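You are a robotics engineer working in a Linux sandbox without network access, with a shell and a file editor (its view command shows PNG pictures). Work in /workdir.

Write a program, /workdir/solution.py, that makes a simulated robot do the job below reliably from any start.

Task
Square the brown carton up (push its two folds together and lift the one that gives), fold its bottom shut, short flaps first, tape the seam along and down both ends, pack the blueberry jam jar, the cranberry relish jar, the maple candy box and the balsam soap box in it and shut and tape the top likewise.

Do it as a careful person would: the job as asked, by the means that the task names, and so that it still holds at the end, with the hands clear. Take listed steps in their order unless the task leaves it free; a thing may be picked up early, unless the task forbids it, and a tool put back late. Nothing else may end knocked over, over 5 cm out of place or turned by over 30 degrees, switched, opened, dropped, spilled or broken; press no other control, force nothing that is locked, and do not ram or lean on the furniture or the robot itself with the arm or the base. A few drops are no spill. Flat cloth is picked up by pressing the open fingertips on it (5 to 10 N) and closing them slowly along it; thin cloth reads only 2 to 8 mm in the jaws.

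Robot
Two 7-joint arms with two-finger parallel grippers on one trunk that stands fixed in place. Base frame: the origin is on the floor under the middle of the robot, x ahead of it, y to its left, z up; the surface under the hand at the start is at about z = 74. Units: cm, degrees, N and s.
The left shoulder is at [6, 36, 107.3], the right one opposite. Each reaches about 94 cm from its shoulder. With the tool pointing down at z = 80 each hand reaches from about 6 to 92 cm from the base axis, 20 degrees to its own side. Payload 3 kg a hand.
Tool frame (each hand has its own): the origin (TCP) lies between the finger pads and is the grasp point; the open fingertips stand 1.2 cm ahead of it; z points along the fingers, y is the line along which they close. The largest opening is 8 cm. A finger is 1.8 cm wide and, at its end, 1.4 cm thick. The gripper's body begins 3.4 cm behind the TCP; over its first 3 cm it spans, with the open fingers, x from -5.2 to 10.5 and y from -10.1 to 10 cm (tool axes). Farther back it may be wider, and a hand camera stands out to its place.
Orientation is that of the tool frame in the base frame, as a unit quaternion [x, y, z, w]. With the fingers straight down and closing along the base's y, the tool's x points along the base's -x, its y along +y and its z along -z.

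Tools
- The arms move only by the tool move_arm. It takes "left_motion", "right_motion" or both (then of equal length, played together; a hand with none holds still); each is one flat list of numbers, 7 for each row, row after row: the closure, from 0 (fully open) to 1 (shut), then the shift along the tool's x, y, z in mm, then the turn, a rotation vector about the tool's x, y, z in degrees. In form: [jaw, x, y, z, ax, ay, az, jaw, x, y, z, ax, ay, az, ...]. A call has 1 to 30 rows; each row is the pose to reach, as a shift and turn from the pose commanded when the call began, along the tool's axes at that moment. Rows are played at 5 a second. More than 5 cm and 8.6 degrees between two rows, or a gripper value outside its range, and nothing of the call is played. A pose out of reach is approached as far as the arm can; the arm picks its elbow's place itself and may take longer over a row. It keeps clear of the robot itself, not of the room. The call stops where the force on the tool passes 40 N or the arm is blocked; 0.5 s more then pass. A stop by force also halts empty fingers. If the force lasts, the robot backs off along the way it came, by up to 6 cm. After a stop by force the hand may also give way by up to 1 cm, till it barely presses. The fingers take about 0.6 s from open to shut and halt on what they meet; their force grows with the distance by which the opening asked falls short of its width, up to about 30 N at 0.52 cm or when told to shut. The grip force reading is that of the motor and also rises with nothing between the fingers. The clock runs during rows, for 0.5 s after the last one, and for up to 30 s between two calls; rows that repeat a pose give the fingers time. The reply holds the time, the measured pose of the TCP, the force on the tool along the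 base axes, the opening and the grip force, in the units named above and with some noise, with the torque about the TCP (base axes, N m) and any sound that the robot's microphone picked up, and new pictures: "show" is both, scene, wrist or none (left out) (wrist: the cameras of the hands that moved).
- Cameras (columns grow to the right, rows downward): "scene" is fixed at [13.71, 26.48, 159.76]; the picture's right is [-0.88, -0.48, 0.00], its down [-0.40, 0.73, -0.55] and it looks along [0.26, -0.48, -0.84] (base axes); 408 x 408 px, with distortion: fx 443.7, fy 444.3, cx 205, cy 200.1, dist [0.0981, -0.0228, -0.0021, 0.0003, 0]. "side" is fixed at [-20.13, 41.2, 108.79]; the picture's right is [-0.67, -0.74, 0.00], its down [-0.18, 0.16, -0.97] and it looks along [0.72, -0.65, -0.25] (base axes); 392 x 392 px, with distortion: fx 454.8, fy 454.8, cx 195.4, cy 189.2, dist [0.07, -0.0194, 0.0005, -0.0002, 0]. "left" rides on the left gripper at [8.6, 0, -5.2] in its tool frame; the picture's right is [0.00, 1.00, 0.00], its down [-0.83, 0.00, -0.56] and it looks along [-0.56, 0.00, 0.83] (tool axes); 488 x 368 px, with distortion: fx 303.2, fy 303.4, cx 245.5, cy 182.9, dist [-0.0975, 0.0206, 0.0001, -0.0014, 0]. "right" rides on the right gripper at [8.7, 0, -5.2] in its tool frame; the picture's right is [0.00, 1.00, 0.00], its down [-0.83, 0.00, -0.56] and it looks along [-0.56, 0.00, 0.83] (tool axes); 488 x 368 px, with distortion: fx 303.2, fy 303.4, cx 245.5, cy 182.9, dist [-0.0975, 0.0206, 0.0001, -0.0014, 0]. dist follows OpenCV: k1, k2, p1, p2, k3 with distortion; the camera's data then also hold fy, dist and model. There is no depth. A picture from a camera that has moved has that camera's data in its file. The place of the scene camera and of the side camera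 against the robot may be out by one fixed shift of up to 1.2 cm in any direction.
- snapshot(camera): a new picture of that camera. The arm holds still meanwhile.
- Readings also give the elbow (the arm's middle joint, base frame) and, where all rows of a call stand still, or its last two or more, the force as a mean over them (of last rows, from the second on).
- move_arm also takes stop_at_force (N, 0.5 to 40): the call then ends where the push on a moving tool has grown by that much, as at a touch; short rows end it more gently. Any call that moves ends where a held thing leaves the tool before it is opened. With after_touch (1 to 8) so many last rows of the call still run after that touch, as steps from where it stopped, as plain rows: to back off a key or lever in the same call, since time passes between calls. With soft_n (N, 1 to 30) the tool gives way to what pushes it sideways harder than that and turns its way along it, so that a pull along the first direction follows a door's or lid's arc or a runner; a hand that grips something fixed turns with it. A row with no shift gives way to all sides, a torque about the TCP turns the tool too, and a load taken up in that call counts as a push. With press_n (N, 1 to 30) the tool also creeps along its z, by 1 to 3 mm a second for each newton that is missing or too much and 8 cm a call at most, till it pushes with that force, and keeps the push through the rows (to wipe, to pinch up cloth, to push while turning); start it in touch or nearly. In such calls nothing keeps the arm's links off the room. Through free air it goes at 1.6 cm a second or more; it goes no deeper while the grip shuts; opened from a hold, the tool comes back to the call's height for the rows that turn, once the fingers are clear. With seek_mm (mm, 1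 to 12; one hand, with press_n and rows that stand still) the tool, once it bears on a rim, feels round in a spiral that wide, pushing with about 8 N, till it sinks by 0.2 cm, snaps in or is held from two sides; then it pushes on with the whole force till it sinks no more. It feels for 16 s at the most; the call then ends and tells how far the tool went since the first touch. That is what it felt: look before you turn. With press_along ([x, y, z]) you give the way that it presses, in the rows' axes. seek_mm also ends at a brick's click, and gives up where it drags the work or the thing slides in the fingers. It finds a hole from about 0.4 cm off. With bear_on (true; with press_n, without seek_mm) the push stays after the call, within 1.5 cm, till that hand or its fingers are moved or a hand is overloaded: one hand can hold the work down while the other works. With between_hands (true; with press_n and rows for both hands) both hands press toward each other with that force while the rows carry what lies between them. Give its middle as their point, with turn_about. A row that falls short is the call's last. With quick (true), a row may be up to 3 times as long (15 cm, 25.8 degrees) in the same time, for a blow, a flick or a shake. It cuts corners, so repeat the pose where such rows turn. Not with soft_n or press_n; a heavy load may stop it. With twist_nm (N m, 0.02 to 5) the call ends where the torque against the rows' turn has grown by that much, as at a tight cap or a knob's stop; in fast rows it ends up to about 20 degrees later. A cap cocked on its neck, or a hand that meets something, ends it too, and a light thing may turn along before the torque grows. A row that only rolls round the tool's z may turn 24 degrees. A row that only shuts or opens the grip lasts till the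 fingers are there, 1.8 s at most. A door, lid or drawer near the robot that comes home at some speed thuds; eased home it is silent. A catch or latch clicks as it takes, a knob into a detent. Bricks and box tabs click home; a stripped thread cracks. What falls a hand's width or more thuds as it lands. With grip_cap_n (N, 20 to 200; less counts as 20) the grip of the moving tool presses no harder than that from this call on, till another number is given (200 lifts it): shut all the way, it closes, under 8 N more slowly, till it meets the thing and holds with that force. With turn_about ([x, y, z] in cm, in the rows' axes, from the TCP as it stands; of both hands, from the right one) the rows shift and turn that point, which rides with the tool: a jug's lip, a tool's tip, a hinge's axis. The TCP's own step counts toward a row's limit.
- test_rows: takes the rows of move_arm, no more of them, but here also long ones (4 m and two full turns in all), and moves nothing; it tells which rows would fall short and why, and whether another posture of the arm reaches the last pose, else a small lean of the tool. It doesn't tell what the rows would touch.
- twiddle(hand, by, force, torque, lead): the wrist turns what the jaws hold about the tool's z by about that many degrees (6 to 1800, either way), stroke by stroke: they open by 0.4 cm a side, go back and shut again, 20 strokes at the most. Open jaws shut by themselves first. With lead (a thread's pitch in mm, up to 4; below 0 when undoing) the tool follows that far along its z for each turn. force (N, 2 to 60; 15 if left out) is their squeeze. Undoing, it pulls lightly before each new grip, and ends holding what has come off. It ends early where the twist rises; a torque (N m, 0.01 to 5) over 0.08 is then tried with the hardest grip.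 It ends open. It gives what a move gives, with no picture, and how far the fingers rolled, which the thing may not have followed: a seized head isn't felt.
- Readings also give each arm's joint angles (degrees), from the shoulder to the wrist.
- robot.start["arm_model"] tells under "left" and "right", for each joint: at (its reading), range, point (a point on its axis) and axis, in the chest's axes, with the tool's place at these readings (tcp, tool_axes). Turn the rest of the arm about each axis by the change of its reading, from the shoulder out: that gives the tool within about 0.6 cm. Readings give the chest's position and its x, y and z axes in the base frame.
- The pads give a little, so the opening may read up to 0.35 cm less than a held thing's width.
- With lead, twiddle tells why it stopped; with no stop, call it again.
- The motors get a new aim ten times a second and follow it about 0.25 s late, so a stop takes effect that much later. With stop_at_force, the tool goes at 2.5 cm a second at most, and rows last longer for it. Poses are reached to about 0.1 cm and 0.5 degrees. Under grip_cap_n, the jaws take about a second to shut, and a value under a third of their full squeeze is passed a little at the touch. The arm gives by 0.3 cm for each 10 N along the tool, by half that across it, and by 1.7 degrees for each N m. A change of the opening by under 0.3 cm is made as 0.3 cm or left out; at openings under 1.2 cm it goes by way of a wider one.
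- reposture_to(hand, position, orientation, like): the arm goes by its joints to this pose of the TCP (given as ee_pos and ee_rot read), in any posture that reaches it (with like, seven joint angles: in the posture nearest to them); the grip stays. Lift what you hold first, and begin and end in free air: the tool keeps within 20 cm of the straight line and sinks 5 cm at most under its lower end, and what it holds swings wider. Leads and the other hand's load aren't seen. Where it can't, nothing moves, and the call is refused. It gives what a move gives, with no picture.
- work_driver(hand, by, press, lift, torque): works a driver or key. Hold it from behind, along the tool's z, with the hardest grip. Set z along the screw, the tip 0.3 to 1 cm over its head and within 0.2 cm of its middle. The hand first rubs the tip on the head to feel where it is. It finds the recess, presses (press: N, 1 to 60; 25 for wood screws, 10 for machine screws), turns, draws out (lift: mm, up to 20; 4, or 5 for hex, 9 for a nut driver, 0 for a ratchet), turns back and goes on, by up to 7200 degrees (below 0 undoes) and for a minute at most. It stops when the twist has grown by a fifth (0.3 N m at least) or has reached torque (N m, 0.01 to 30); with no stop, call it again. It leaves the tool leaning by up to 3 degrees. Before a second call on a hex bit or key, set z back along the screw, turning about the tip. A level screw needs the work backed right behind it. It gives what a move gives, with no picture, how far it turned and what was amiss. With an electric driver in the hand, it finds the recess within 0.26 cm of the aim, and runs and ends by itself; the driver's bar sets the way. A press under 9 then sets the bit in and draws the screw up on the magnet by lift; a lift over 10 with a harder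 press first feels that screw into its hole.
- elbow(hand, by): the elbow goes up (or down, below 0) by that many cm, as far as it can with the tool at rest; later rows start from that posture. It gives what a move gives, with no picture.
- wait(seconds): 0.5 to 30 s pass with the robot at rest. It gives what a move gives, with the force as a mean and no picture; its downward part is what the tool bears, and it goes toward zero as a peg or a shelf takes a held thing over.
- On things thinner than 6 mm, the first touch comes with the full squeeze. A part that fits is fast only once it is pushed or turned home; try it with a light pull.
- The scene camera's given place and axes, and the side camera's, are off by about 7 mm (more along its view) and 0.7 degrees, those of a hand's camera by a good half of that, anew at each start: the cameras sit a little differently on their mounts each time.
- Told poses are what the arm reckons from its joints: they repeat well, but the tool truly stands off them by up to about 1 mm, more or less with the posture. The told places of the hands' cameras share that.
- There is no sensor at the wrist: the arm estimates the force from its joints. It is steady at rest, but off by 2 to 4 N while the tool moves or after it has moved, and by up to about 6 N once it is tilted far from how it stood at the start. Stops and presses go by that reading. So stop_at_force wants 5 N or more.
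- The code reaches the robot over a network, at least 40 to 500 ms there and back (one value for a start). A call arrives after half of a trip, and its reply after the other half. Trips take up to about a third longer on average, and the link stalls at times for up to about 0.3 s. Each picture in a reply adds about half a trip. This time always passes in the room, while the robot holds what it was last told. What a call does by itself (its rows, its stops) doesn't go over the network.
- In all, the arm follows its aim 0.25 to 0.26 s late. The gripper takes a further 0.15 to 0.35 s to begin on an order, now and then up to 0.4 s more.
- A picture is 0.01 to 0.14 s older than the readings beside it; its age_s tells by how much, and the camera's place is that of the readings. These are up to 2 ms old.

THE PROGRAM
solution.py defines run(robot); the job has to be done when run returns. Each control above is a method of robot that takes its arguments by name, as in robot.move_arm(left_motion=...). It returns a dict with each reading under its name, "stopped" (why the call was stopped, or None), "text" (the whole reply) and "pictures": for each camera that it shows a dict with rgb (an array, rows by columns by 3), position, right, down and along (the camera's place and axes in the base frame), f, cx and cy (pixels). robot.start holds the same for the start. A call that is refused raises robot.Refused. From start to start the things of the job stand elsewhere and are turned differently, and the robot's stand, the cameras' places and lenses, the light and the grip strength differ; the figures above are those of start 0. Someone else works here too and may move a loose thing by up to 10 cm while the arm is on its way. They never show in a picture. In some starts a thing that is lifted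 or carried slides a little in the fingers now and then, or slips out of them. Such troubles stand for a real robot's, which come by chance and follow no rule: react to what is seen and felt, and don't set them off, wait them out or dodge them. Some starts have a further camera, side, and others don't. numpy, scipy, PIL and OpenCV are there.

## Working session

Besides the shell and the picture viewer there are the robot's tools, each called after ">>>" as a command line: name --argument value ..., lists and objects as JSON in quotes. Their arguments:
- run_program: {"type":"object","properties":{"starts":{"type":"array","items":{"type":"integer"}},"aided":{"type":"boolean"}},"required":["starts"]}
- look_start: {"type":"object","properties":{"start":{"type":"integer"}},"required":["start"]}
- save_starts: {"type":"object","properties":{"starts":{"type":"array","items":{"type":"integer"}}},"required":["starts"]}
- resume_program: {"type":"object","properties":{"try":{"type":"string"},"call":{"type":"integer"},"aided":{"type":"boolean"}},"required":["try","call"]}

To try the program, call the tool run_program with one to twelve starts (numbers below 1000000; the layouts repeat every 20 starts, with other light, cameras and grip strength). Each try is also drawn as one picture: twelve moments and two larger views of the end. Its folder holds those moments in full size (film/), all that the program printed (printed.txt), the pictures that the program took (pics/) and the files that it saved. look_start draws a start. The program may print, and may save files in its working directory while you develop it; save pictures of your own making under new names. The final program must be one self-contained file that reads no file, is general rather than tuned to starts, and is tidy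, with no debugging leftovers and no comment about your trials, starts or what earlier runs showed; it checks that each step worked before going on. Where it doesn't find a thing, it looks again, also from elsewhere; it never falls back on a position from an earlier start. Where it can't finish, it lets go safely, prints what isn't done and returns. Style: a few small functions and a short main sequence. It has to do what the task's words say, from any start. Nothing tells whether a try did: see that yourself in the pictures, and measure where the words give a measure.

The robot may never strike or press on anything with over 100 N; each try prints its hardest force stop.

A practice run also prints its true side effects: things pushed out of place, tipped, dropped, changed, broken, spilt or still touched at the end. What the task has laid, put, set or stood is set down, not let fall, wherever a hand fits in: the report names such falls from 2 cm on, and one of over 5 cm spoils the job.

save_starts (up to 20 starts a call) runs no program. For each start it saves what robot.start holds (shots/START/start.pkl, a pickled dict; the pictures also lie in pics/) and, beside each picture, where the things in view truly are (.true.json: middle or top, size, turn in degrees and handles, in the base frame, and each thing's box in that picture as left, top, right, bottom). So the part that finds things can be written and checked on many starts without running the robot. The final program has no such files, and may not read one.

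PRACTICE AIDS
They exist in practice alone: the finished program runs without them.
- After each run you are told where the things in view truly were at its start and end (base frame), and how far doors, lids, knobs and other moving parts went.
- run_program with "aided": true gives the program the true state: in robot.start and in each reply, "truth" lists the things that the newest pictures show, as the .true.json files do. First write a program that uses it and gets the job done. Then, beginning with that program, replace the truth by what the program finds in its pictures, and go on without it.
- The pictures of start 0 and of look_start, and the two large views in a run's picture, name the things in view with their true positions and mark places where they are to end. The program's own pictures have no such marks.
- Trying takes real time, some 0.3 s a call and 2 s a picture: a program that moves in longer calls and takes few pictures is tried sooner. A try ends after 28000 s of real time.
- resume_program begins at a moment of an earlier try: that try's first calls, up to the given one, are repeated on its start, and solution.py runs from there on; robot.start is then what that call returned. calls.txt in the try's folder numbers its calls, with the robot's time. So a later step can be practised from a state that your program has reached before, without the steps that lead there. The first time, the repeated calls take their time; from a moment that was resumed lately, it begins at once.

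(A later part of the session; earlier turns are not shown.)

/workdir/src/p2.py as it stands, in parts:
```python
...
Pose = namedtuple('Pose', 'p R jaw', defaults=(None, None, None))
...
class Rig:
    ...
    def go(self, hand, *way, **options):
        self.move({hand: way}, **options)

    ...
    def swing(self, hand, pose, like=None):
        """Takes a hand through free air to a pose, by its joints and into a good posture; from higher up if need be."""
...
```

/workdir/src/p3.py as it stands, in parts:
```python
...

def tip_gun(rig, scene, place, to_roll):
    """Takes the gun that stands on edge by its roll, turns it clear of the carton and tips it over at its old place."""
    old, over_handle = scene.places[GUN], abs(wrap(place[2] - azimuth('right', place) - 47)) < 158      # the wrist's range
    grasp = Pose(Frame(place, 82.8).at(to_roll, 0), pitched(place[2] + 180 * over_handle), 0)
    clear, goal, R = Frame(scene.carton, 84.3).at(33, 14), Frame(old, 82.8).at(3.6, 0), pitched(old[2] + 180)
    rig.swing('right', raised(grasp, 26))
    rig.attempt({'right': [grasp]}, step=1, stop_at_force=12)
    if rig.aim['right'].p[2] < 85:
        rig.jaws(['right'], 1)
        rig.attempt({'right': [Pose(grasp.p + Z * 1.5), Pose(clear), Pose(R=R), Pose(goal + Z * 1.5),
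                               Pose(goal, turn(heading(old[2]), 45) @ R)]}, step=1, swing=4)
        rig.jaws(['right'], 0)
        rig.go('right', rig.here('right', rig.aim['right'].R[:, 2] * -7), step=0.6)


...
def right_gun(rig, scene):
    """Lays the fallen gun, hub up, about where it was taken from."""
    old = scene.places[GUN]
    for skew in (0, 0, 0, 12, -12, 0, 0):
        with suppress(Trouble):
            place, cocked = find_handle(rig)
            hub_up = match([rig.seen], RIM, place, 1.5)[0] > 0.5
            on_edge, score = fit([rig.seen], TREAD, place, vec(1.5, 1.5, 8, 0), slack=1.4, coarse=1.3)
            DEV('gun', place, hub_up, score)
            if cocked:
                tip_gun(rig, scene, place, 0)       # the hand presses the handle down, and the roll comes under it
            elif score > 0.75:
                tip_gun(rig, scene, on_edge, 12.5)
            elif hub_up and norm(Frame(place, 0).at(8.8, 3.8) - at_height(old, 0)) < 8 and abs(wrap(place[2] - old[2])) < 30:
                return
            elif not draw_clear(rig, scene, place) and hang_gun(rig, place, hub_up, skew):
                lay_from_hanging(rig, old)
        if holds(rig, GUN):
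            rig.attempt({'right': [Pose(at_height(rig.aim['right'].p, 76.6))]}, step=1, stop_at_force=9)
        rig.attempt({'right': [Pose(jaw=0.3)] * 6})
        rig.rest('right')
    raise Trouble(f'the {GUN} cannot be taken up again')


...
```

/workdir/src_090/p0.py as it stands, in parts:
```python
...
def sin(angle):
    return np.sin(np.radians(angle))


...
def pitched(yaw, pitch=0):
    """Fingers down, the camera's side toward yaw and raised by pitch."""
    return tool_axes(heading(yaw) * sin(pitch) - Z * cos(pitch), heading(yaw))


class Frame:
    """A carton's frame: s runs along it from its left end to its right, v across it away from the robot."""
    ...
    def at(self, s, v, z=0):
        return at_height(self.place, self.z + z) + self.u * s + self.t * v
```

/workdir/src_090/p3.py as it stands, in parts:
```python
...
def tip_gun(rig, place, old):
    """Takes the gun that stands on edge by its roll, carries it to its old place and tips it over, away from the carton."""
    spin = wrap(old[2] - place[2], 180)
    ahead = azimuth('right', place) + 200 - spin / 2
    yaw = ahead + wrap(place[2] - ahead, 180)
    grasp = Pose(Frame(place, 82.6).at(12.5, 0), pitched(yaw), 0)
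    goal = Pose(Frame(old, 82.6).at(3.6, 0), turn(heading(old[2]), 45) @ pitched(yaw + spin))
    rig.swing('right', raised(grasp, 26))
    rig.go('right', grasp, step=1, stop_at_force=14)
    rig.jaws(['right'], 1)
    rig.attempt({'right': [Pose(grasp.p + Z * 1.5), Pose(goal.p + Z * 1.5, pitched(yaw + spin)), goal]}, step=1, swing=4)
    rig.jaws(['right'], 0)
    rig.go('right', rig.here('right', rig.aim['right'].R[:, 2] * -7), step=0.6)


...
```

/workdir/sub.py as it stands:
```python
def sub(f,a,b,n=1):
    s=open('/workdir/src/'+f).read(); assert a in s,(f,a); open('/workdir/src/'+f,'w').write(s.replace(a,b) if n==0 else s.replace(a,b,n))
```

>>> resume_program --try "093_start507" --call 366 --aided true

```text
start 507: the program ran to its end; ended at 900 s after 29 calls; force stops 1, the hardest at 40 N; side effects: none; picture: runs/096_start507/film.png
truly, at the start (base frame, cm): brown carton middle [42.2, -9.6, 74.2], turned -81.0 degrees; blueberry jam jar middle [52.5, 7.7, 76.8], turned -65.0 degrees; brown carton inside top [37.3, -10.4, 81.8], turned -81.0 degrees; cranberry relish jar middle [51.5, 16.5, 76.8], turned -77.0 degrees; maple candy box middle [31.8, 8.7, 75.5], turned 148.0 degrees; balsam soap box middle [42.6, 13.1, 75.5], turned -65.0 degrees; brown carton back top flap middle [53.8, -23.0, 75.1], turned to 0.0 degrees (shut 90.0, open 0.0); carton leaflet middle [77.0, -21.6, 87.3], turned -100.0 degrees; brown carton back wall middle [44.5, -24.4, 75.1], turned to 178.0 degrees (shut 90.0, open 0.0); brown carton back bottom flap middle [35.3, -25.8, 75.1], turned to 0.0 degrees (shut 90.0, open 0.0); red tape gun middle [44.7, -49.6, 76.9], turned 12.0 degrees; brown carton front top flap middle [51.5, -8.1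, 74.2], turned to 0.0 degrees (shut 90.0, open 0.0); brown carton left top flap middle [50.6, -4.7, 74.8], turned to 0.0 degrees (shut 90.0, open 0.0); brown carton left wall middle [41.7, -6.1, 74.8], turned to 2.0 degrees (shut 90.0, open 0.0); brown carton front bottom flap middle [33.0, -11.0, 74.2], turned to 0.0 degrees (shut 90.0, open 0.0); brown carton left bottom flap middle [32.8, -7.5, 74.8], turned to 0.0 degrees (shut 90.0, open 0.0)
truly, at the end (base frame, cm): brown carton middle [34.5, -24.7, 87.1], turned -92.0 degrees; blueberry jam jar middle [58.9, 5.0, 76.8], turned -74.0 degrees; brown carton inside top [42.2, -24.9, 92.1], turned -92.0 degrees; cranberry relish jar middle [51.5, 16.5, 76.8], turned -77.0 degrees; maple candy box middle [31.8, 8.7, 75.5], turned 148.0 degrees; balsam soap box middle [40.7, 19.5, 75.5], turned -65.0 degrees; red tape gun middle [45.5, -60.0, 76.9], turned 13.0 degrees; brown carton right bottom flap middle [41.9, -32.0, 92.1], turned to 92.9 degrees (shut 90.0, open 0.0); brown carton right top flap middle [41.9, -35.8, 78.2], turned to 0.8 degrees (shut 90.0, open 0.0); brown carton back bottom flap middle [46.9, -24.5, 95.0], turned to 53.4 degrees (shut 90.0, open 0.0); brown carton front bottom flap middle [37.6, -24.8, 95.0], turned to 53.3 degrees (shut 90.0, open 0.0); brown carton back wall middle [49.9, -24.6, 87.1], turned to 87.9 degrees (shut 90.0, open 0.0); brown carton left wall middle [42.6, -13.5, 87.1], turned to 92.1 degrees (shut 90.0, open 0.0); brown carton left bottom flap middle [42.6, -17.3, 92.0], turned to 95.2 degrees (shut 90.0, open 0.0); brown carton back top flap middle [49.9, -24.6, 77.8], turned to 0.4 degrees (shut 90.0, open 0.0); brown carton front top flap middle [34.6,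 -24.7, 77.8], turned to 0.2 degrees (shut 90.0, open 0.0)
truly, parts that move: brown carton back top flap turns from 90 (shut) to 0 (open) degrees: 0 at the start, -0.3 to 2.2 on the way, 0.4 at the end; brown carton back wall turns from 90 (shut) to 0 (open) degrees: 178 at the start, 45 to 178 on the way, 87.9 at the end; brown carton back bottom flap turns from 90 (shut) to 0 (open) degrees: 0 at the start, 0 to 90.4 on the way, 53.4 at the end; brown carton front top flap turns from 90 (shut) to 0 (open) degrees: 0 at the start, -0.6 to 1.3 on the way, 0.2 at the end; brown carton left top flap turns from 90 (shut) to 0 (open) degrees: 0 at the start, 0 to 0 on the way, 0 at the end; brown carton left wall turns from 90 (shut) to 0 (open) degrees: 2 at the start, 2 to 135 on the way, 92.1 at the end; brown carton front bottom flap turns from 90 (shut) to 0 (open) degrees: 0 at the start, 0 to 90.4 on the way, 53.3 at the end; brown carton left bottom flap turns from 90 (shut) to 0 (open) degrees: 0 at the start, -0.3 to 156.6 on the way, 95.2 at the end
righted 395 [ 45.57 -59.96  12.88   0.  ] [ 44.77 -49.58  11.33   0.  ]
```

```bash
cd /workdir; for d in $(ls -d runs/09[4-6]_*); do echo == $d; cut -c1-170 $d/log.txt | head -24; done
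```

```text
== runs/094_start501
#217 handle (array([ 46.7, -43.9, 273.4,   0. ]), False) 0.99 ([47.1, -52.5, 78.9], -87.0, 90)
    gun [ 46.7 -43.9 273.4   0. ] False 1.0
#231 handle (array([ 43.12, -60.5 ,   2.79,   0.  ]), False) 0.95 ([51.9, -58.3, 76.9], 3.0, 0)
    gun [ 43.12 -60.5    2.79   0.  ] True 0.49452946
== runs/095_start509
#401 handle (array([ 47.76, -42.51, 285.18,   0.  ]), True) 0.92 ([49.4, -46.8, 82.7], -70.0, 90)
    gun [ 47.76 -42.51 285.18   0.  ] False 0.96490604
  !403 move_arm in ['right_gun', 'tip_gun'] stopped in row 23 (right hand): the force on the tool changed by as much as was asked
#410 handle (array([ 47.86, -42.76, 284.73,   0.  ]), True) 0.92 ([49.4, -47.0, 82.7], -70.0, 90)
    gun [ 47.86 -42.76 284.73   0.  ] False 0.90850395
  !412 move_arm in ['right_gun', 'tip_gun'] stopped in row 22 (right hand): the force on the tool changed by as much as was asked
#419 handle (array([ 47.92, -42.87, 284.68,   0.  ]), True) 0.93 ([49.5, -47.2, 82.7], -70.0, 90)
    gun [ 47.92 -42.87 284.68   0.  ] False 0.92214406
  !421 move_arm in ['right_gun', 'tip_gun'] stopped in row 24 (right hand): the force on the tool changed by as much as was asked
#428 handle (array([ 47.58, -41.18, 284.68,   0.  ]), True) 0.95 ([49.2, -46.2, 82.5], -72.0, 90)
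    gun [ 47.58 -41.18 284.68   0.  ] False 0.99999154
  !430 move_arm in ['right_gun', 'tip_gun'] stopped in row 23 (right hand): the force on the tool changed by as much as was asked
#437 handle (array([ 47.47, -38.4 , 122.29,   0.  ]), True) 0.98 ([49.3, -45.7, 82.4], -76.0, 90)
    gun [ 47.47 -38.4  122.29   0.  ] False 0.4749476
  !439 move_arm in ['right_gun', 'tip_gun'] stopped in row 20 (right hand): the force on the tool changed by as much as was asked
#446 handle (array([ 47.48, -38.41, 123.18,   0.  ]), True) 0.98 ([49.3, -45.7, 82.4], -75.0, 90)
    gun [ 47.48 -38.41 123.18   0.  ] False 0.36446986
  !448 move_arm in ['right_gun', 'tip_gun'] stopped in row 21 (right hand): the force on the tool changed by as much as was asked
#455 handle (array([ 47.34, -38.33, 119.67,   0.  ]), True) 1.0 ([49.3, -45.6, 82.4], -75.0, 90)
    gun [ 47.34 -38.33 119.67   0.  ] False 0.48797792
  !457 move_arm in ['right_gun', 'tip_gun'] stopped in row 20 (right hand): the force on the tool changed by as much as was asked
#460 END t=1019 | l [ 46.   21.9 110. ] F[ 0.  1. -2.] o8.0 [22, -23, -2, 138, -1, 65, 20] | r [ 46. -56. 110.] F[-2. -0.  2.] o5.6 [0, -20, -24, 134, -9, 65, -19]
== runs/096_start507
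#376 handle (array([ 52.81, -26.36, -90.1 ,   0.  ]), False) 1.0 ([52.9, -34.4, 78.9], -90.0, 90)
    gun [ 52.81 -26.36 -90.1    0.  ] False 0.9110332
      lim 381 right j1=-164 tip_gun
      lim 382 right j1=-164 tip_gun
      lim 383 right j1=-164 jaws
      lim 384 right j1=-164 tip_gun
      lim 385 right j1=-164 right_gun
      lim 386 right j1=-161 rest
#391 handle (array([ 37.29, -63.79,  13.19,   0.  ]), False) 0.96 ([45.5, -60.0, 76.9], 13.0, 0)
    gun [ 37.29 -63.79  13.19   0.  ] True 0.5433734
```

```bash
cd /workdir; python3 - <<'E'
from sub import sub
sub('p3.py','''def tip_gun(rig, scene, place, to_roll):''','''def topple_gun(rig, place):
    """Pushes the gun whose handle sticks up onto its side, away from the robot."""
    frame, side = Frame(place, 87.5), np.copysign(1, -sin(place[2]))
    rig.swing('right', Pose(frame.at(3.5, -6 * side, 22), pitched(place[2], -22)))
    rig.go('right', Pose(frame.at(3.5, -6 * side), jaw=1), Pose(frame.at(3.5, 7 * side, -1)), step=1, stop_at_force=12)


def tip_gun(rig, scene, place):''')
sub('p3.py','.at(to_roll, 0)','.at(12.5, 0)')
sub('p3.py','''                tip_gun(rig, scene, place, 0)       # the hand presses the handle down, and the roll comes under it
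''','''                topple_gun(rig, place)
''')
sub('p3.py','tip_gun(rig, scene, on_edge, 12.5)','tip_gun(rig, scene, on_edge)')
E
./mkt.sh t21.py
```

```text
(no output)
```

>>> resume_program --try "093_start509" --call 397 --aided true

```text
start 509: the program ran to its end; ended at 1131 s after 112 calls; force stops 0; side effects: none; picture: runs/097_start509/film.png
truly, at the start (base frame, cm): brown carton middle [38.8, -10.1, 74.2], turned -11.0 degrees; blueberry jam jar middle [50.5, 13.7, 76.8], turned -41.0 degrees; brown carton inside top [37.9, -15.0, 81.8], turned -11.0 degrees; cranberry relish jar middle [53.7, 30.1, 76.8], turned 58.0 degrees; maple candy box middle [32.8, 12.5, 75.5], turned 161.0 degrees; balsam soap box middle [39.4, 24.3, 75.5], turned -111.0 degrees; brown carton back wall middle [53.5, -13.0, 75.1], turned to 178.0 degrees (shut 90.0, open 0.0); brown carton right wall middle [57.0, -13.7, 74.4], turned to 2.0 degrees (shut 90.0, open 0.0); brown carton back bottom flap middle [51.7, -22.2, 75.1], turned to 0.0 degrees (shut 90.0, open 0.0); brown carton back top flap middle [55.4, -3.8, 75.1], turned to 0.0 degrees (shut 90.0, open 0.0); brown carton right bottom flap middle [55.2, -22.5, 74.4], turned to -0.0 degrees (shut 90.0, open 0.0); brown carton right top flap middle [58.7, -4.9, 74.4], turned to -0.0 degrees (shut 90.0, open 0.0); carton leaflet middle [77.7, -10.6, 87.3], turned -97.0 degrees; brown carton front bottom flap middle [37.0, -19.3, 74.2], turned to 0.0 degrees (shut 90.0, open 0.0); brown carton left wall middle [35.4, -9.4, 74.8], turned to 2.0 degrees (shut 90.0, open 0.0); brown carton front top flap middle [40.7, -0.9, 74.2], turned to 0.0 degrees (shut 90.0, open 0.0)
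truly, at the end (base frame, cm): brown carton middle [35.0, -24.4, 87.1], turned -89.0 degrees; blueberry jam jar middle [50.5, 13.7, 76.8], turned -41.0 degrees; brown carton inside top [42.7, -24.3, 92.1], turned -89.0 degrees; cranberry relish jar middle [53.7, 30.1, 76.8], turned 58.0 degrees; maple candy box middle [32.8, 12.5, 75.5], turned 161.0 degrees; balsam soap box middle [39.4, 24.3, 75.5], turned -111.0 degrees; brown carton right bottom flap middle [42.9, -31.8, 92.1], turned to 93.0 degrees (shut 90.0, open 0.0); brown carton right wall middle [42.9, -35.6, 87.1], turned to 88.8 degrees (shut 90.0, open 0.0); brown carton back bottom flap middle [47.3, -24.5, 95.0], turned to 53.5 degrees (shut 90.0, open 0.0); brown carton front bottom flap middle [38.0, -24.3, 95.0], turned to 53.3 degrees (shut 90.0, open 0.0); brown carton right top flap middle [42.8, -35.6, 78.2], turned to -0.0 degrees (shut 90.0, open 0.0); brown carton back wall middle [50.4, -24.4, 87.1], turned to 91.2 degrees (shut 90.0, open 0.0); brown carton left wall middle [42.5, -13.2, 87.1], turned to 88.8 degrees (shut 90.0, open 0.0); brown carton left bottom flap middle [42.5, -17.0, 92.0], turned to 95.0 degrees (shut 90.0, open 0.0); red tape gun middle [69.1, -36.4, 76.7], turned -39.0 degrees
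truly, parts that move: brown carton back wall turns from 90 (shut) to 0 (open) degrees: 178 at the start, 87.9 to 178 on the way, 91.2 at the end; brown carton right wall turns from 90 (shut) to 0 (open) degrees: 2 at the start, 2 to 92.1 on the way, 88.8 at the end; brown carton back bottom flap turns from 90 (shut) to 0 (open) degrees: 0 at the start, 0 to 90.9 on the way, 53.5 at the end; brown carton back top flap turns from 90 (shut) to 0 (open) degrees: 0 at the start, 0 to 3.7 on the way, 1.2 at the end; brown carton right bottom flap turns from 90 (shut) to 0 (open) degrees: -0 at the start, -0 to 101.8 on the way, 93 at the end; brown carton right top flap turns from 90 (shut) to 0 (open) degrees: -0 at the start, -0 to -0 on the way, -0 at the end; brown carton front bottom flap turns from 90 (shut) to 0 (open) degrees: 0 at the start, 0 to 53.3 on the way, 53.3 at the end; brown carton left wall turns from 90 (shut) to 0 (open) degrees: 2 at the start, 2 to 92.1 on the way, 88.8 at the end
le(f'the {GUN} cannot be taken up again')
<run_path>.Trouble: the tape gun cannot be taken up again
```

```bash
cd /workdir; cut -c1-170 runs/097_*/log.txt | head -24; grep -n "40 N" runs/093_start507/log.txt | cut -c1-170; grep -n -A6 -B3 "held thing" runs/093_start507/log.txt | cut -c1-200 | head -30
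```

```text
#401 handle (array([ 47.76, -42.54, 285.1 ,   0.  ]), True) 0.92 ([49.4, -46.8, 82.7], -70.0, 90)
    gun [ 47.76 -42.54 285.1    0.  ] False 0.92397624
#419 handle (array([ 62.5 , -29.8 , -59.32,   0.  ]), False) 0.96 ([65.7, -39.0, 76.7], -60.0, 176)
    gun [ 62.5  -29.8  -59.32   0.  ] False 0.4572487
#419 drawn False
  !421 move_arm in ['right_gun', 'hang_gun'] the right forearm leant on something, up to 43 N / hardest press of base, trunk or arm so far: 42 N / stopped in row 29 (righ
  !422 move_arm in ['run', 'right_gun'] the right forearm leant on something, up to 11 N / hardest press of base, trunk or arm so far: 42 N
  !423 move_arm in ['right_gun', 'rest'] the right forearm leant on something, up to 11 N / hardest press of base, trunk or arm so far: 42 N
  !424 reposture_to in ['rest', 'swing'] hardest press of base, trunk or arm so far: 42 N
  !425 move_arm in ['from_above', 'look'] hardest press of base, trunk or arm so far: 42 N
  !427 move_arm in ['find_handle', 'look'] hardest press of base, trunk or arm so far: 42 N
  !429 move_arm in ['from_above', 'look'] hardest press of base, trunk or arm so far: 42 N
  !431 move_arm in ['find_handle', 'look'] hardest press of base, trunk or arm so far: 42 N
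  !433 move_arm in ['from_above', 'look'] hardest press of base, trunk or arm so far: 42 N
  !435 move_arm in ['find_handle', 'look'] hardest press of base, trunk or arm so far: 42 N
#436 handle (array([ 62.5 , -29.82, -59.4 ,   0.  ]), False) 0.95 ([65.7, -39.0, 76.7], -60.0, 176)
    gun [ 62.5  -29.82 -59.4    0.  ] False 0.4262836
#436 drawn False
  !437 reposture_to in ['hang_gun', 'swing'] hardest press of base, trunk or arm so far: 42 N
  !438 move_arm in ['right_gun', 'hang_gun'] the right forearm leant on something, up to 44 N / hardest press of base, trunk or arm so far: 43 N / stopped in row 30 (righ
  !439 move_arm in ['run', 'right_gun'] the right forearm leant on something, up to 13 N / hardest press of base, trunk or arm so far: 43 N
  !440 move_arm in ['right_gun', 'rest'] the right forearm leant on something, up to 9 N / hardest press of base, trunk or arm so far: 43 N
  !441 reposture_to in ['rest', 'swing'] hardest press of base, trunk or arm so far: 43 N
  !442 move_arm in ['from_above', 'look'] hardest press of base, trunk or arm so far: 43 N
69:  !359 move_arm in ['<module>', 'run'] heard: thud / stopped in row 24 (left hand): the force on the tool passed its limit at 40 N (the readings are from after the sto
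3-#61 took balsam soap box [ 40.68  19.4  294.52] ([40.7, 19.5, 77.5], -65.0, 0) o 4.78
4-    ~62 t=114.5 balsam so rel [0.01 0.01 1.35] z 84 tilt 0 o 4.78 g 18.1 F [-0.1 -0.3 -1.5] T [0.05 0.1  0.05]
5-#73 took blueberry jam jar [52.44  7.67 60.14] ([52.4, 7.7, 78.8], -66.0, 0) o 4.99
6:  !74 move_arm in ['put_aside', 'carry'] stopped in row 3 (left hand): the held thing left the tool
7-    ~74 t=138.2 blueberry rel [-3.56  3.52  9.91] z 87 tilt 0 o 4.49 g 0.0 F [-0.2  0.2 -1. ] T [-0.19  0.05  0.11]
8-#87 took blueberry jam jar [ 54.77   5.   206.66] ([54.7, 5.1, 78.8], -74.0, 0) o 4.99
9-    ~88 t=165.4 blueberry rel [-0.84 -0.01  2.82] z 87 tilt 0 o 4.99 g 16.8 F [-0.6 -0.4 -1.5] T [-0.01  0.06  0.07]
10-#96 sheet [ 42.38 -10.42] -82.7 0.96 ([42.3, -10.1, 74.2], -82.0, 0)
11-#116 sheet [ 46.84 -16.41] -95.8 0.93 ([46.8, -16.0, 74.2], -95.0, 0)
12-#130 locate [ 46.31 -17.9  -95.68   0.  ] 0.86 bawa=95 tilt 0 ([41.5, -16.1, 81.8], -96.0)
--
19-#177 locate [  42.27  -25.32 -106.53    0.  ] 0.65 babo=90 bawa=88 frbo=90 lebo=95 ribo=93 tilt 90 ([42.3, -25.5, 92.1], -106.0)
20-#185 took tape gun [ 51.03 -55.12  10.73] ([50.9, -55.1, 78.9], 11.0, 0) o 2.2
21-    ~186 t=407.8 tape gun rel [-4.32  1.77  0.93] z 81 tilt 0 o 2.2 g 36.1 F [-1.3  0.  -2.5] T [ 0.    0.14 -0.  ]
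22:  !187 move_arm in ['<module>', 'run'] stopped in row 10 (right hand): the held thing left the tool
23-    ~187 t=411.1 tape gun rel [-9.7  -3.54 12.84] z 93 tilt 0 o 0.0 g 17.3 F [-0.1 -0.4  0.8] T [ 0.03 -0.07 -0.03]
24-#194 KEEP 10 t=423
25-DROP 0.5909412298872465
26-#198 handle [ 38.85 -59.69  12.34   0.  ] 0.96 ([47.1, -56.0, 76.9], 13.0, 0)
27-    gun [ 38.85 -59.69  12.34   0.  ] True 0.5279951
28-#206 locate [  42.41  -25.36 -105.31    0.  ] 0.98 babo=53 bawa=88 frbo=53 lebo=95 ribo=93 tilt 90 ([42.4, -25.5, 92.1], -106.0)
--
42-#261 handle [ 64.56 -55.27 184.4    0.  ] 0.96 ([55.1, -54.1, 76.7], -175.0, 174)
43-    gun [ 64.56 -55.27 184.4    0.  ] False 0.4861481
44-#261 drawn False
45:  !269 move_arm in ['right_gun', 'lay_from_hanging'] stopped in row 22 (right hand): the held thing left the tool
46-#276 handle [ 37.72 -60.68   7.47   0.  ] 0.96 ([46.2, -57.6, 76.9], 8.0, 0)
47-    gun [ 37.72 -60.68   7.47   0.  ] True 0.5317886
48-#282 locate [  42.56  -25.47 -102.34    0.  ] 0.97 babo=53 bawa=88 frbo=53 lebo=95 ribo=93 tilt 90 ([42.5, -25.6, 92.1], -102.0)
49-#291 hold [ 0.8  0.  17.9]
```

```bash
cd /workdir; ls; wc -l src/*.py; cat mkf.sh; diff -r src src_090 | head -200
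```

```text
bk.py
crop.py
cs.py
e1.py
e10.py
e11.py
e12.py
e13.py
e14.py
e15.py
e16.py
e17.py
e18.py
e19.py
e2.py
e20.py
e21.py
e22.py
e23.py
e24.py
e25.py
e3.py
e4.py
e5.py
e6.py
e7.py
e8.py
e9.py
eb2.py
ebase.py
k1.py
k2.py
k3.py
k4.py
kin.py
last.sh
lg.sh
lib0.py
log.txt
mk.sh
mkd.sh
mkf.sh
mkt.sh
pics
pr.sh
runs
sc.py
sc2.py
sc3.py
sc4.py
sc5.py
sc6.py
sc7.py
sc8.py
shots
solution.py
src
src_054
src_063
src_064
src_071
src_075
src_078
src_087
src_090
start0
sub.py
tmp
tools_c.py
tools_l.py
tools_m.py
tools_w.py
v1.py
v2.py
zoom.py
    85 src/dev.py
    92 src/p0.py
    97 src/p1.py
   162 src/p2.py
   416 src/p3.py
   219 src/p4.py
   267 src/p5.py
   154 src/p6.py
    40 src/p7.py
    13 src/t1.py
    25 src/t10.py
    13 src/t11.py
    23 src/t12.py
    21 src/t13.py
    16 src/t13h.py
    32 src/t14.py
    23 src/t15.py
    29 src/t16.py
    26 src/t17.py
    33 src/t18.py
    17 src/t19.py
    15 src/t2.py
    22 src/t20.py
    15 src/t21.py
    40 src/t3.py
    61 src/t4.py
    26 src/t5.py
    21 src/t6.py
    27 src/t7.py
    25 src/t8.py
     9 src/t9.py
     6 src/tr.py
     6 src/tr2.py
  2076 total
#!/bin/bash
# final build
cd /workdir; cat src/p[0-7].py | grep -v "^ *DEV(" > solution.py
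cd tmp && python3 -c "import sys; sys.path.insert(0,'..'); import solution"; python3 -m pyflakes ../solution.py; wc -l ../solution.py; md5sum ../solution.py
diff -r src/dev.py src_090/dev.py
83,85d82
< spy('find_handle', lambda r, rig: log(f'#{CALLS[0]} handle', r, round(float(LAST[0]), 2), truth_of(GUN)))
< spy('lay_from_hanging', lambda r, rig, *a: log(f'#{CALLS[0]} laid', rig.opening('right'), rig.force('right')))
< spy('draw_clear', lambda r, rig, *a: log(f'#{CALLS[0]} drawn', r))
diff -r src/p2.py src_090/p2.py
15,20d14
< def blend(a, b, share):
<     """The pose at that share of the way from a to b."""
<     spin = Rotation.from_rotvec(np.radians(rotvec(a.R.T @ b.R)) * share).as_matrix()
<     return Pose(a.p + (b.p - a.p) * share, a.R @ spin, a.jaw + (b.jaw - a.jaw) * share)
< 
< 
26,30d19
< def reach(hand, points):
<     """The level distances from the hand's shoulder to points."""
<     return np.hypot(points[..., 0] - 6, points[..., 1] + 36 * SIDE[hand])
< 
< 
67c56,58
<                 rows[h] += [blend(a, b, k / count) for k in range(1, count + 1)]
---
>                 spin = Rotation.from_matrix(a.R.T @ b.R).as_rotvec()
>                 rows[h] += [Pose(a.p + (b.p - a.p) * k, a.R @ Rotation.from_rotvec(spin * k).as_matrix(),
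>                                  a.jaw + (b.jaw - a.jaw) * k) for k in np.arange(1, count + 1) / count]
diff -r src/p3.py src_090/p3.py
271c271
<     within_reach = abs(reach(THINGS[name].hand, places) - 56) < 16
---
>     reach = np.hypot(places[:, 0] - 6, places[:, 1] + 36 * SIDE[THINGS[name].hand])
274c274
<     good = within_reach & (to_border > 1.5) & (to_others > 2.5) & (room(zone, name, places) > 1)
---
>     good = (reach > 40) & (reach < 72) & (to_border > 1.5) & (to_others > 2.5) & (room(zone, name, places) > 1)
293d292
< COCKED = Shape(np.array([(x, y, z - 1.1 * x, *out) for x, y, z, *out in oblong(9.5, 3, 91)]), 'red', 'not red')     # sticking up
300c299
<     """The place of the fallen gun's handle, heading for the roll, and whether it sticks up."""
---
>     """The place of the fallen gun's handle, heading for the roll."""
303,316c302,311
<         if score < 0.55:
<             continue
<         ahead = azimuth('right', place) + 150
<         view = rig.look('right', at_height(place, 118), ahead + wrap(place[2] + 90 - ahead, 180))
<         place, score = fit([view], HANDLE, place, vec(6, 6, 25, 0), slack=1.7, coarse=1.3)
<         if score > 0.8:
<             beyond = np.array([(x, y, 78) for x in range(7, 17) for y in range(-2, 3)])
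<             hub, tape, plate = view.masks['red'], view.masks['warm'] * (view.sat > 0.62), view.light * (1 - view.sat)
<             body = np.max([hub, tape, plate], 0)
<             place[2] += 180 * view.sample(body, placed(beyond, [place, place + vec(0, 0, 180, 0)])).sum(1).argmax()
<             return place, False
<         place, score = fit([view], COCKED, place, vec(7, 7, 180, 0), slack=1.7, coarse=1.3)
<         if score > 0.88:
<             return place, True
---
>         if score > 0.55:
>             ahead = azimuth('right', place) + 150
>             view = rig.look('right', at_height(place, 118), ahead + wrap(place[2] + 90 - ahead, 180))
>             place, score = fit([view], HANDLE, place, vec(6, 6, 25, 0), slack=1.7, coarse=1.3)
>             if score > 0.7:
>                 beyond = np.array([(x, y, 78) for x in range(7, 17) for y in range(-2, 3)])
>                 hub, tape, plate = view.masks['red'], view.masks['warm'] * (view.sat > 0.62), view.light * (1 - view.sat)
>                 body = np.max([hub, tape, plate], 0)
>                 place[2] += 180 * view.sample(body, placed(beyond, [place, place + vec(0, 0, 180, 0)])).sum(1).argmax()
>                 return place
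320,331c315,321
< def topple_gun(rig, place):
<     """Pushes the gun whose handle sticks up onto its side, away from the robot."""
<     frame, side = Frame(place, 87.5), np.copysign(1, -sin(place[2]))
<     rig.swing('right', Pose(frame.at(3.5, -6 * side, 22), pitched(place[2], -22)))
<     rig.go('right', Pose(frame.at(3.5, -6 * side), jaw=1), Pose(frame.at(3.5, 7 * side, -1)), step=1, stop_at_force=12)
< 
< 
< def tip_gun(rig, scene, place):
<     """Takes the gun that stands on edge by its roll, turns it clear of the carton and tips it over at its old place."""
<     old, over_handle = scene.places[GUN], abs(wrap(place[2] - azimuth('right', place) - 47)) < 158      # the wrist's range
<     grasp = Pose(Frame(place, 82.8).at(12.5, 0), pitched(place[2] + 180 * over_handle), 0)
<     clear, goal, R = Frame(scene.carton, 84.3).at(33, 14), Frame(old, 82.8).at(3.6, 0), pitched(old[2] + 180)
---
> def tip_gun(rig, place, old):
>     """Takes the gun that stands on edge by its roll, carries it to its old place and tips it over, away from the carton."""
>     spin = wrap(old[2] - place[2], 180)
>     ahead = azimuth('right', place) + 200 - spin / 2
>     yaw = ahead + wrap(place[2] - ahead, 180)
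>     grasp = Pose(Frame(place, 82.6).at(12.5, 0), pitched(yaw), 0)
>     goal = Pose(Frame(old, 82.6).at(3.6, 0), turn(heading(old[2]), 45) @ pitched(yaw + spin))
333,339c323,327
<     rig.attempt({'right': [grasp]}, step=1, stop_at_force=12)
<     if rig.aim['right'].p[2] < 85:
<         rig.jaws(['right'], 1)
<         rig.attempt({'right': [Pose(grasp.p + Z * 1.5), Pose(clear), Pose(R=R), Pose(goal + Z * 1.5),
<                                Pose(goal, turn(heading(old[2]), 45) @ R)]}, step=1, swing=4)
<         rig.jaws(['right'], 0)
<         rig.go('right', rig.here('right', rig.aim['right'].R[:, 2] * -7), step=0.6)
---
>     rig.go('right', grasp, step=1, stop_at_force=14)
>     rig.jaws(['right'], 1)
>     rig.attempt({'right': [Pose(grasp.p + Z * 1.5), Pose(goal.p + Z * 1.5, pitched(yaw + spin)), goal]}, step=1, swing=4)
>     rig.jaws(['right'], 0)
>     rig.go('right', rig.here('right', rig.aim['right'].R[:, 2] * -7), step=0.6)
343,346c331,333
<     """If the fallen gun lies too near the carton or the robot, presses on its roll and draws it away. Tells whether it did."""
<     roll, from_grip = Frame(place, 78.5).at(12, 0), heading(place[2]) * 16
<     cramped = cells_under(scene.carton + np.r_[from_grip, 0], -23, 23, 19) | cells_under(scene.carton, -21, 21, 17)
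<     cramped |= reach('right', CELLS - from_grip) < 35
---
>     """If the fallen gun lies too near the carton for a grip, presses on its roll and draws it away. Tells whether it did."""
>     roll = Frame(place, 78.5).at(12, 0)
>     cramped = cells_under(scene.carton + np.r_[heading(place[2]) * 16, 0], -23, 23, 19) | cells_under(scene.carton, -21, 21, 17)
386c373
<             place, cocked = find_handle(rig)
---
>             place = find_handle(rig)
390,393c377,378
<             if cocked:
<                 topple_gun(rig, place)
<             elif score > 0.75:
<                 tip_gun(rig, scene, on_edge)
---
>             if score > 0.8:
>                 tip_gun(rig, on_edge, old)
diff -r src/p5.py src_090/p5.py
4a5
> OVER_CARTON = [(24, 3, 70, 8), (8, 4, 90, 7), (-6, 4, 90, 7), (-15, 3, 100)]        # the gun's way to the left end
53c54
<         length, off = 6.5 - min(2, 3 * steep), vec(0.9, 1.4) @ abs(normal @ R[:, :2])
---
>         reach, off = 6.5 - min(2, 3 * steep), vec(0.9, 1.4) @ abs(normal @ R[:, :2])
55,56c56,57
<         length, off = 6.5, ((0.9 if long else 1.9) - 1.1 * steep) / (-R[:, 2] @ along)
<     return Pose(hinge + along * length + normal * (off + gap + 0.35 * (face > 0)) - R[:, 2] * 1.2, R, 0 if long else 1)
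---
>         reach, off = 6.5, ((0.9 if long else 1.9) - 1.1 * steep) / (-R[:, 2] @ along)
>     return Pose(hinge + along * reach + normal * (off + gap + 0.35 * (face > 0)) - R[:, 2] * 1.2, R, 0 if long else 1)
154,161d154
< def gun_ways(grasp, box):
<     """The way that turns the gun upright, low over the table beside the carton, and its way on to the left end."""
<     flat, upright = raised(grasp, 4), gun_pose(box, 26, TABLE + 3.6 - box.z, 70, 13)
<     turning = [raised(blend(flat, upright, share), 3.6 * sin(180 * share)) for share in np.linspace(0, 1, 5)]
<     over = [gun_pose(box, *point) for point in ((8, 4, 90, 7), (-6, 4, 90, 7), (-15, 3, 100))]
<     return turning + [gun_pose(box, 24, 3, 70, 9)], over
< 
< 
173c166
<     carry(rig, scene, *[gun_pose(box, s + push, *rest) for s, *rest in way], step=step, swing=4)
---
>     carry(rig, scene, *[gun_pose(box, s + push, *rest) for s, *rest in way], step=step, swing=6 if step > 2 else 4)
205,206c198
<     up, over = gun_ways(scene.grasp, box)
<     carry(rig, scene, up[0])
---
>     carry(rig, scene, raised(scene.grasp, 10))
208,209c200,201
<     carry(rig, scene, *up, *over)
<     check_seat(rig, scene, *over[::-1], *up[::-1])
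---
>     guide(rig, scene, box, OVER_CARTON, 2.5)
>     check_seat(rig, scene, *[gun_pose(box, *point) for point in OVER_CARTON[::-1]])
218c210
<     carry(rig, scene, *up[::-1])
---
>     guide(rig, scene, box, OVER_CARTON[:1], 2.5)
240c232
<     lay_down(rig, scene, spare_place(scene, GUN, zone, scene.gun_home), 7.5)
---
>     lay_down(rig, scene, spare_place(scene, GUN, zone, scene.gun_home), 10)
Only in src: t19.py
Only in src: t20.py
Only in src: t21.py
Only in src: tr2.py
```

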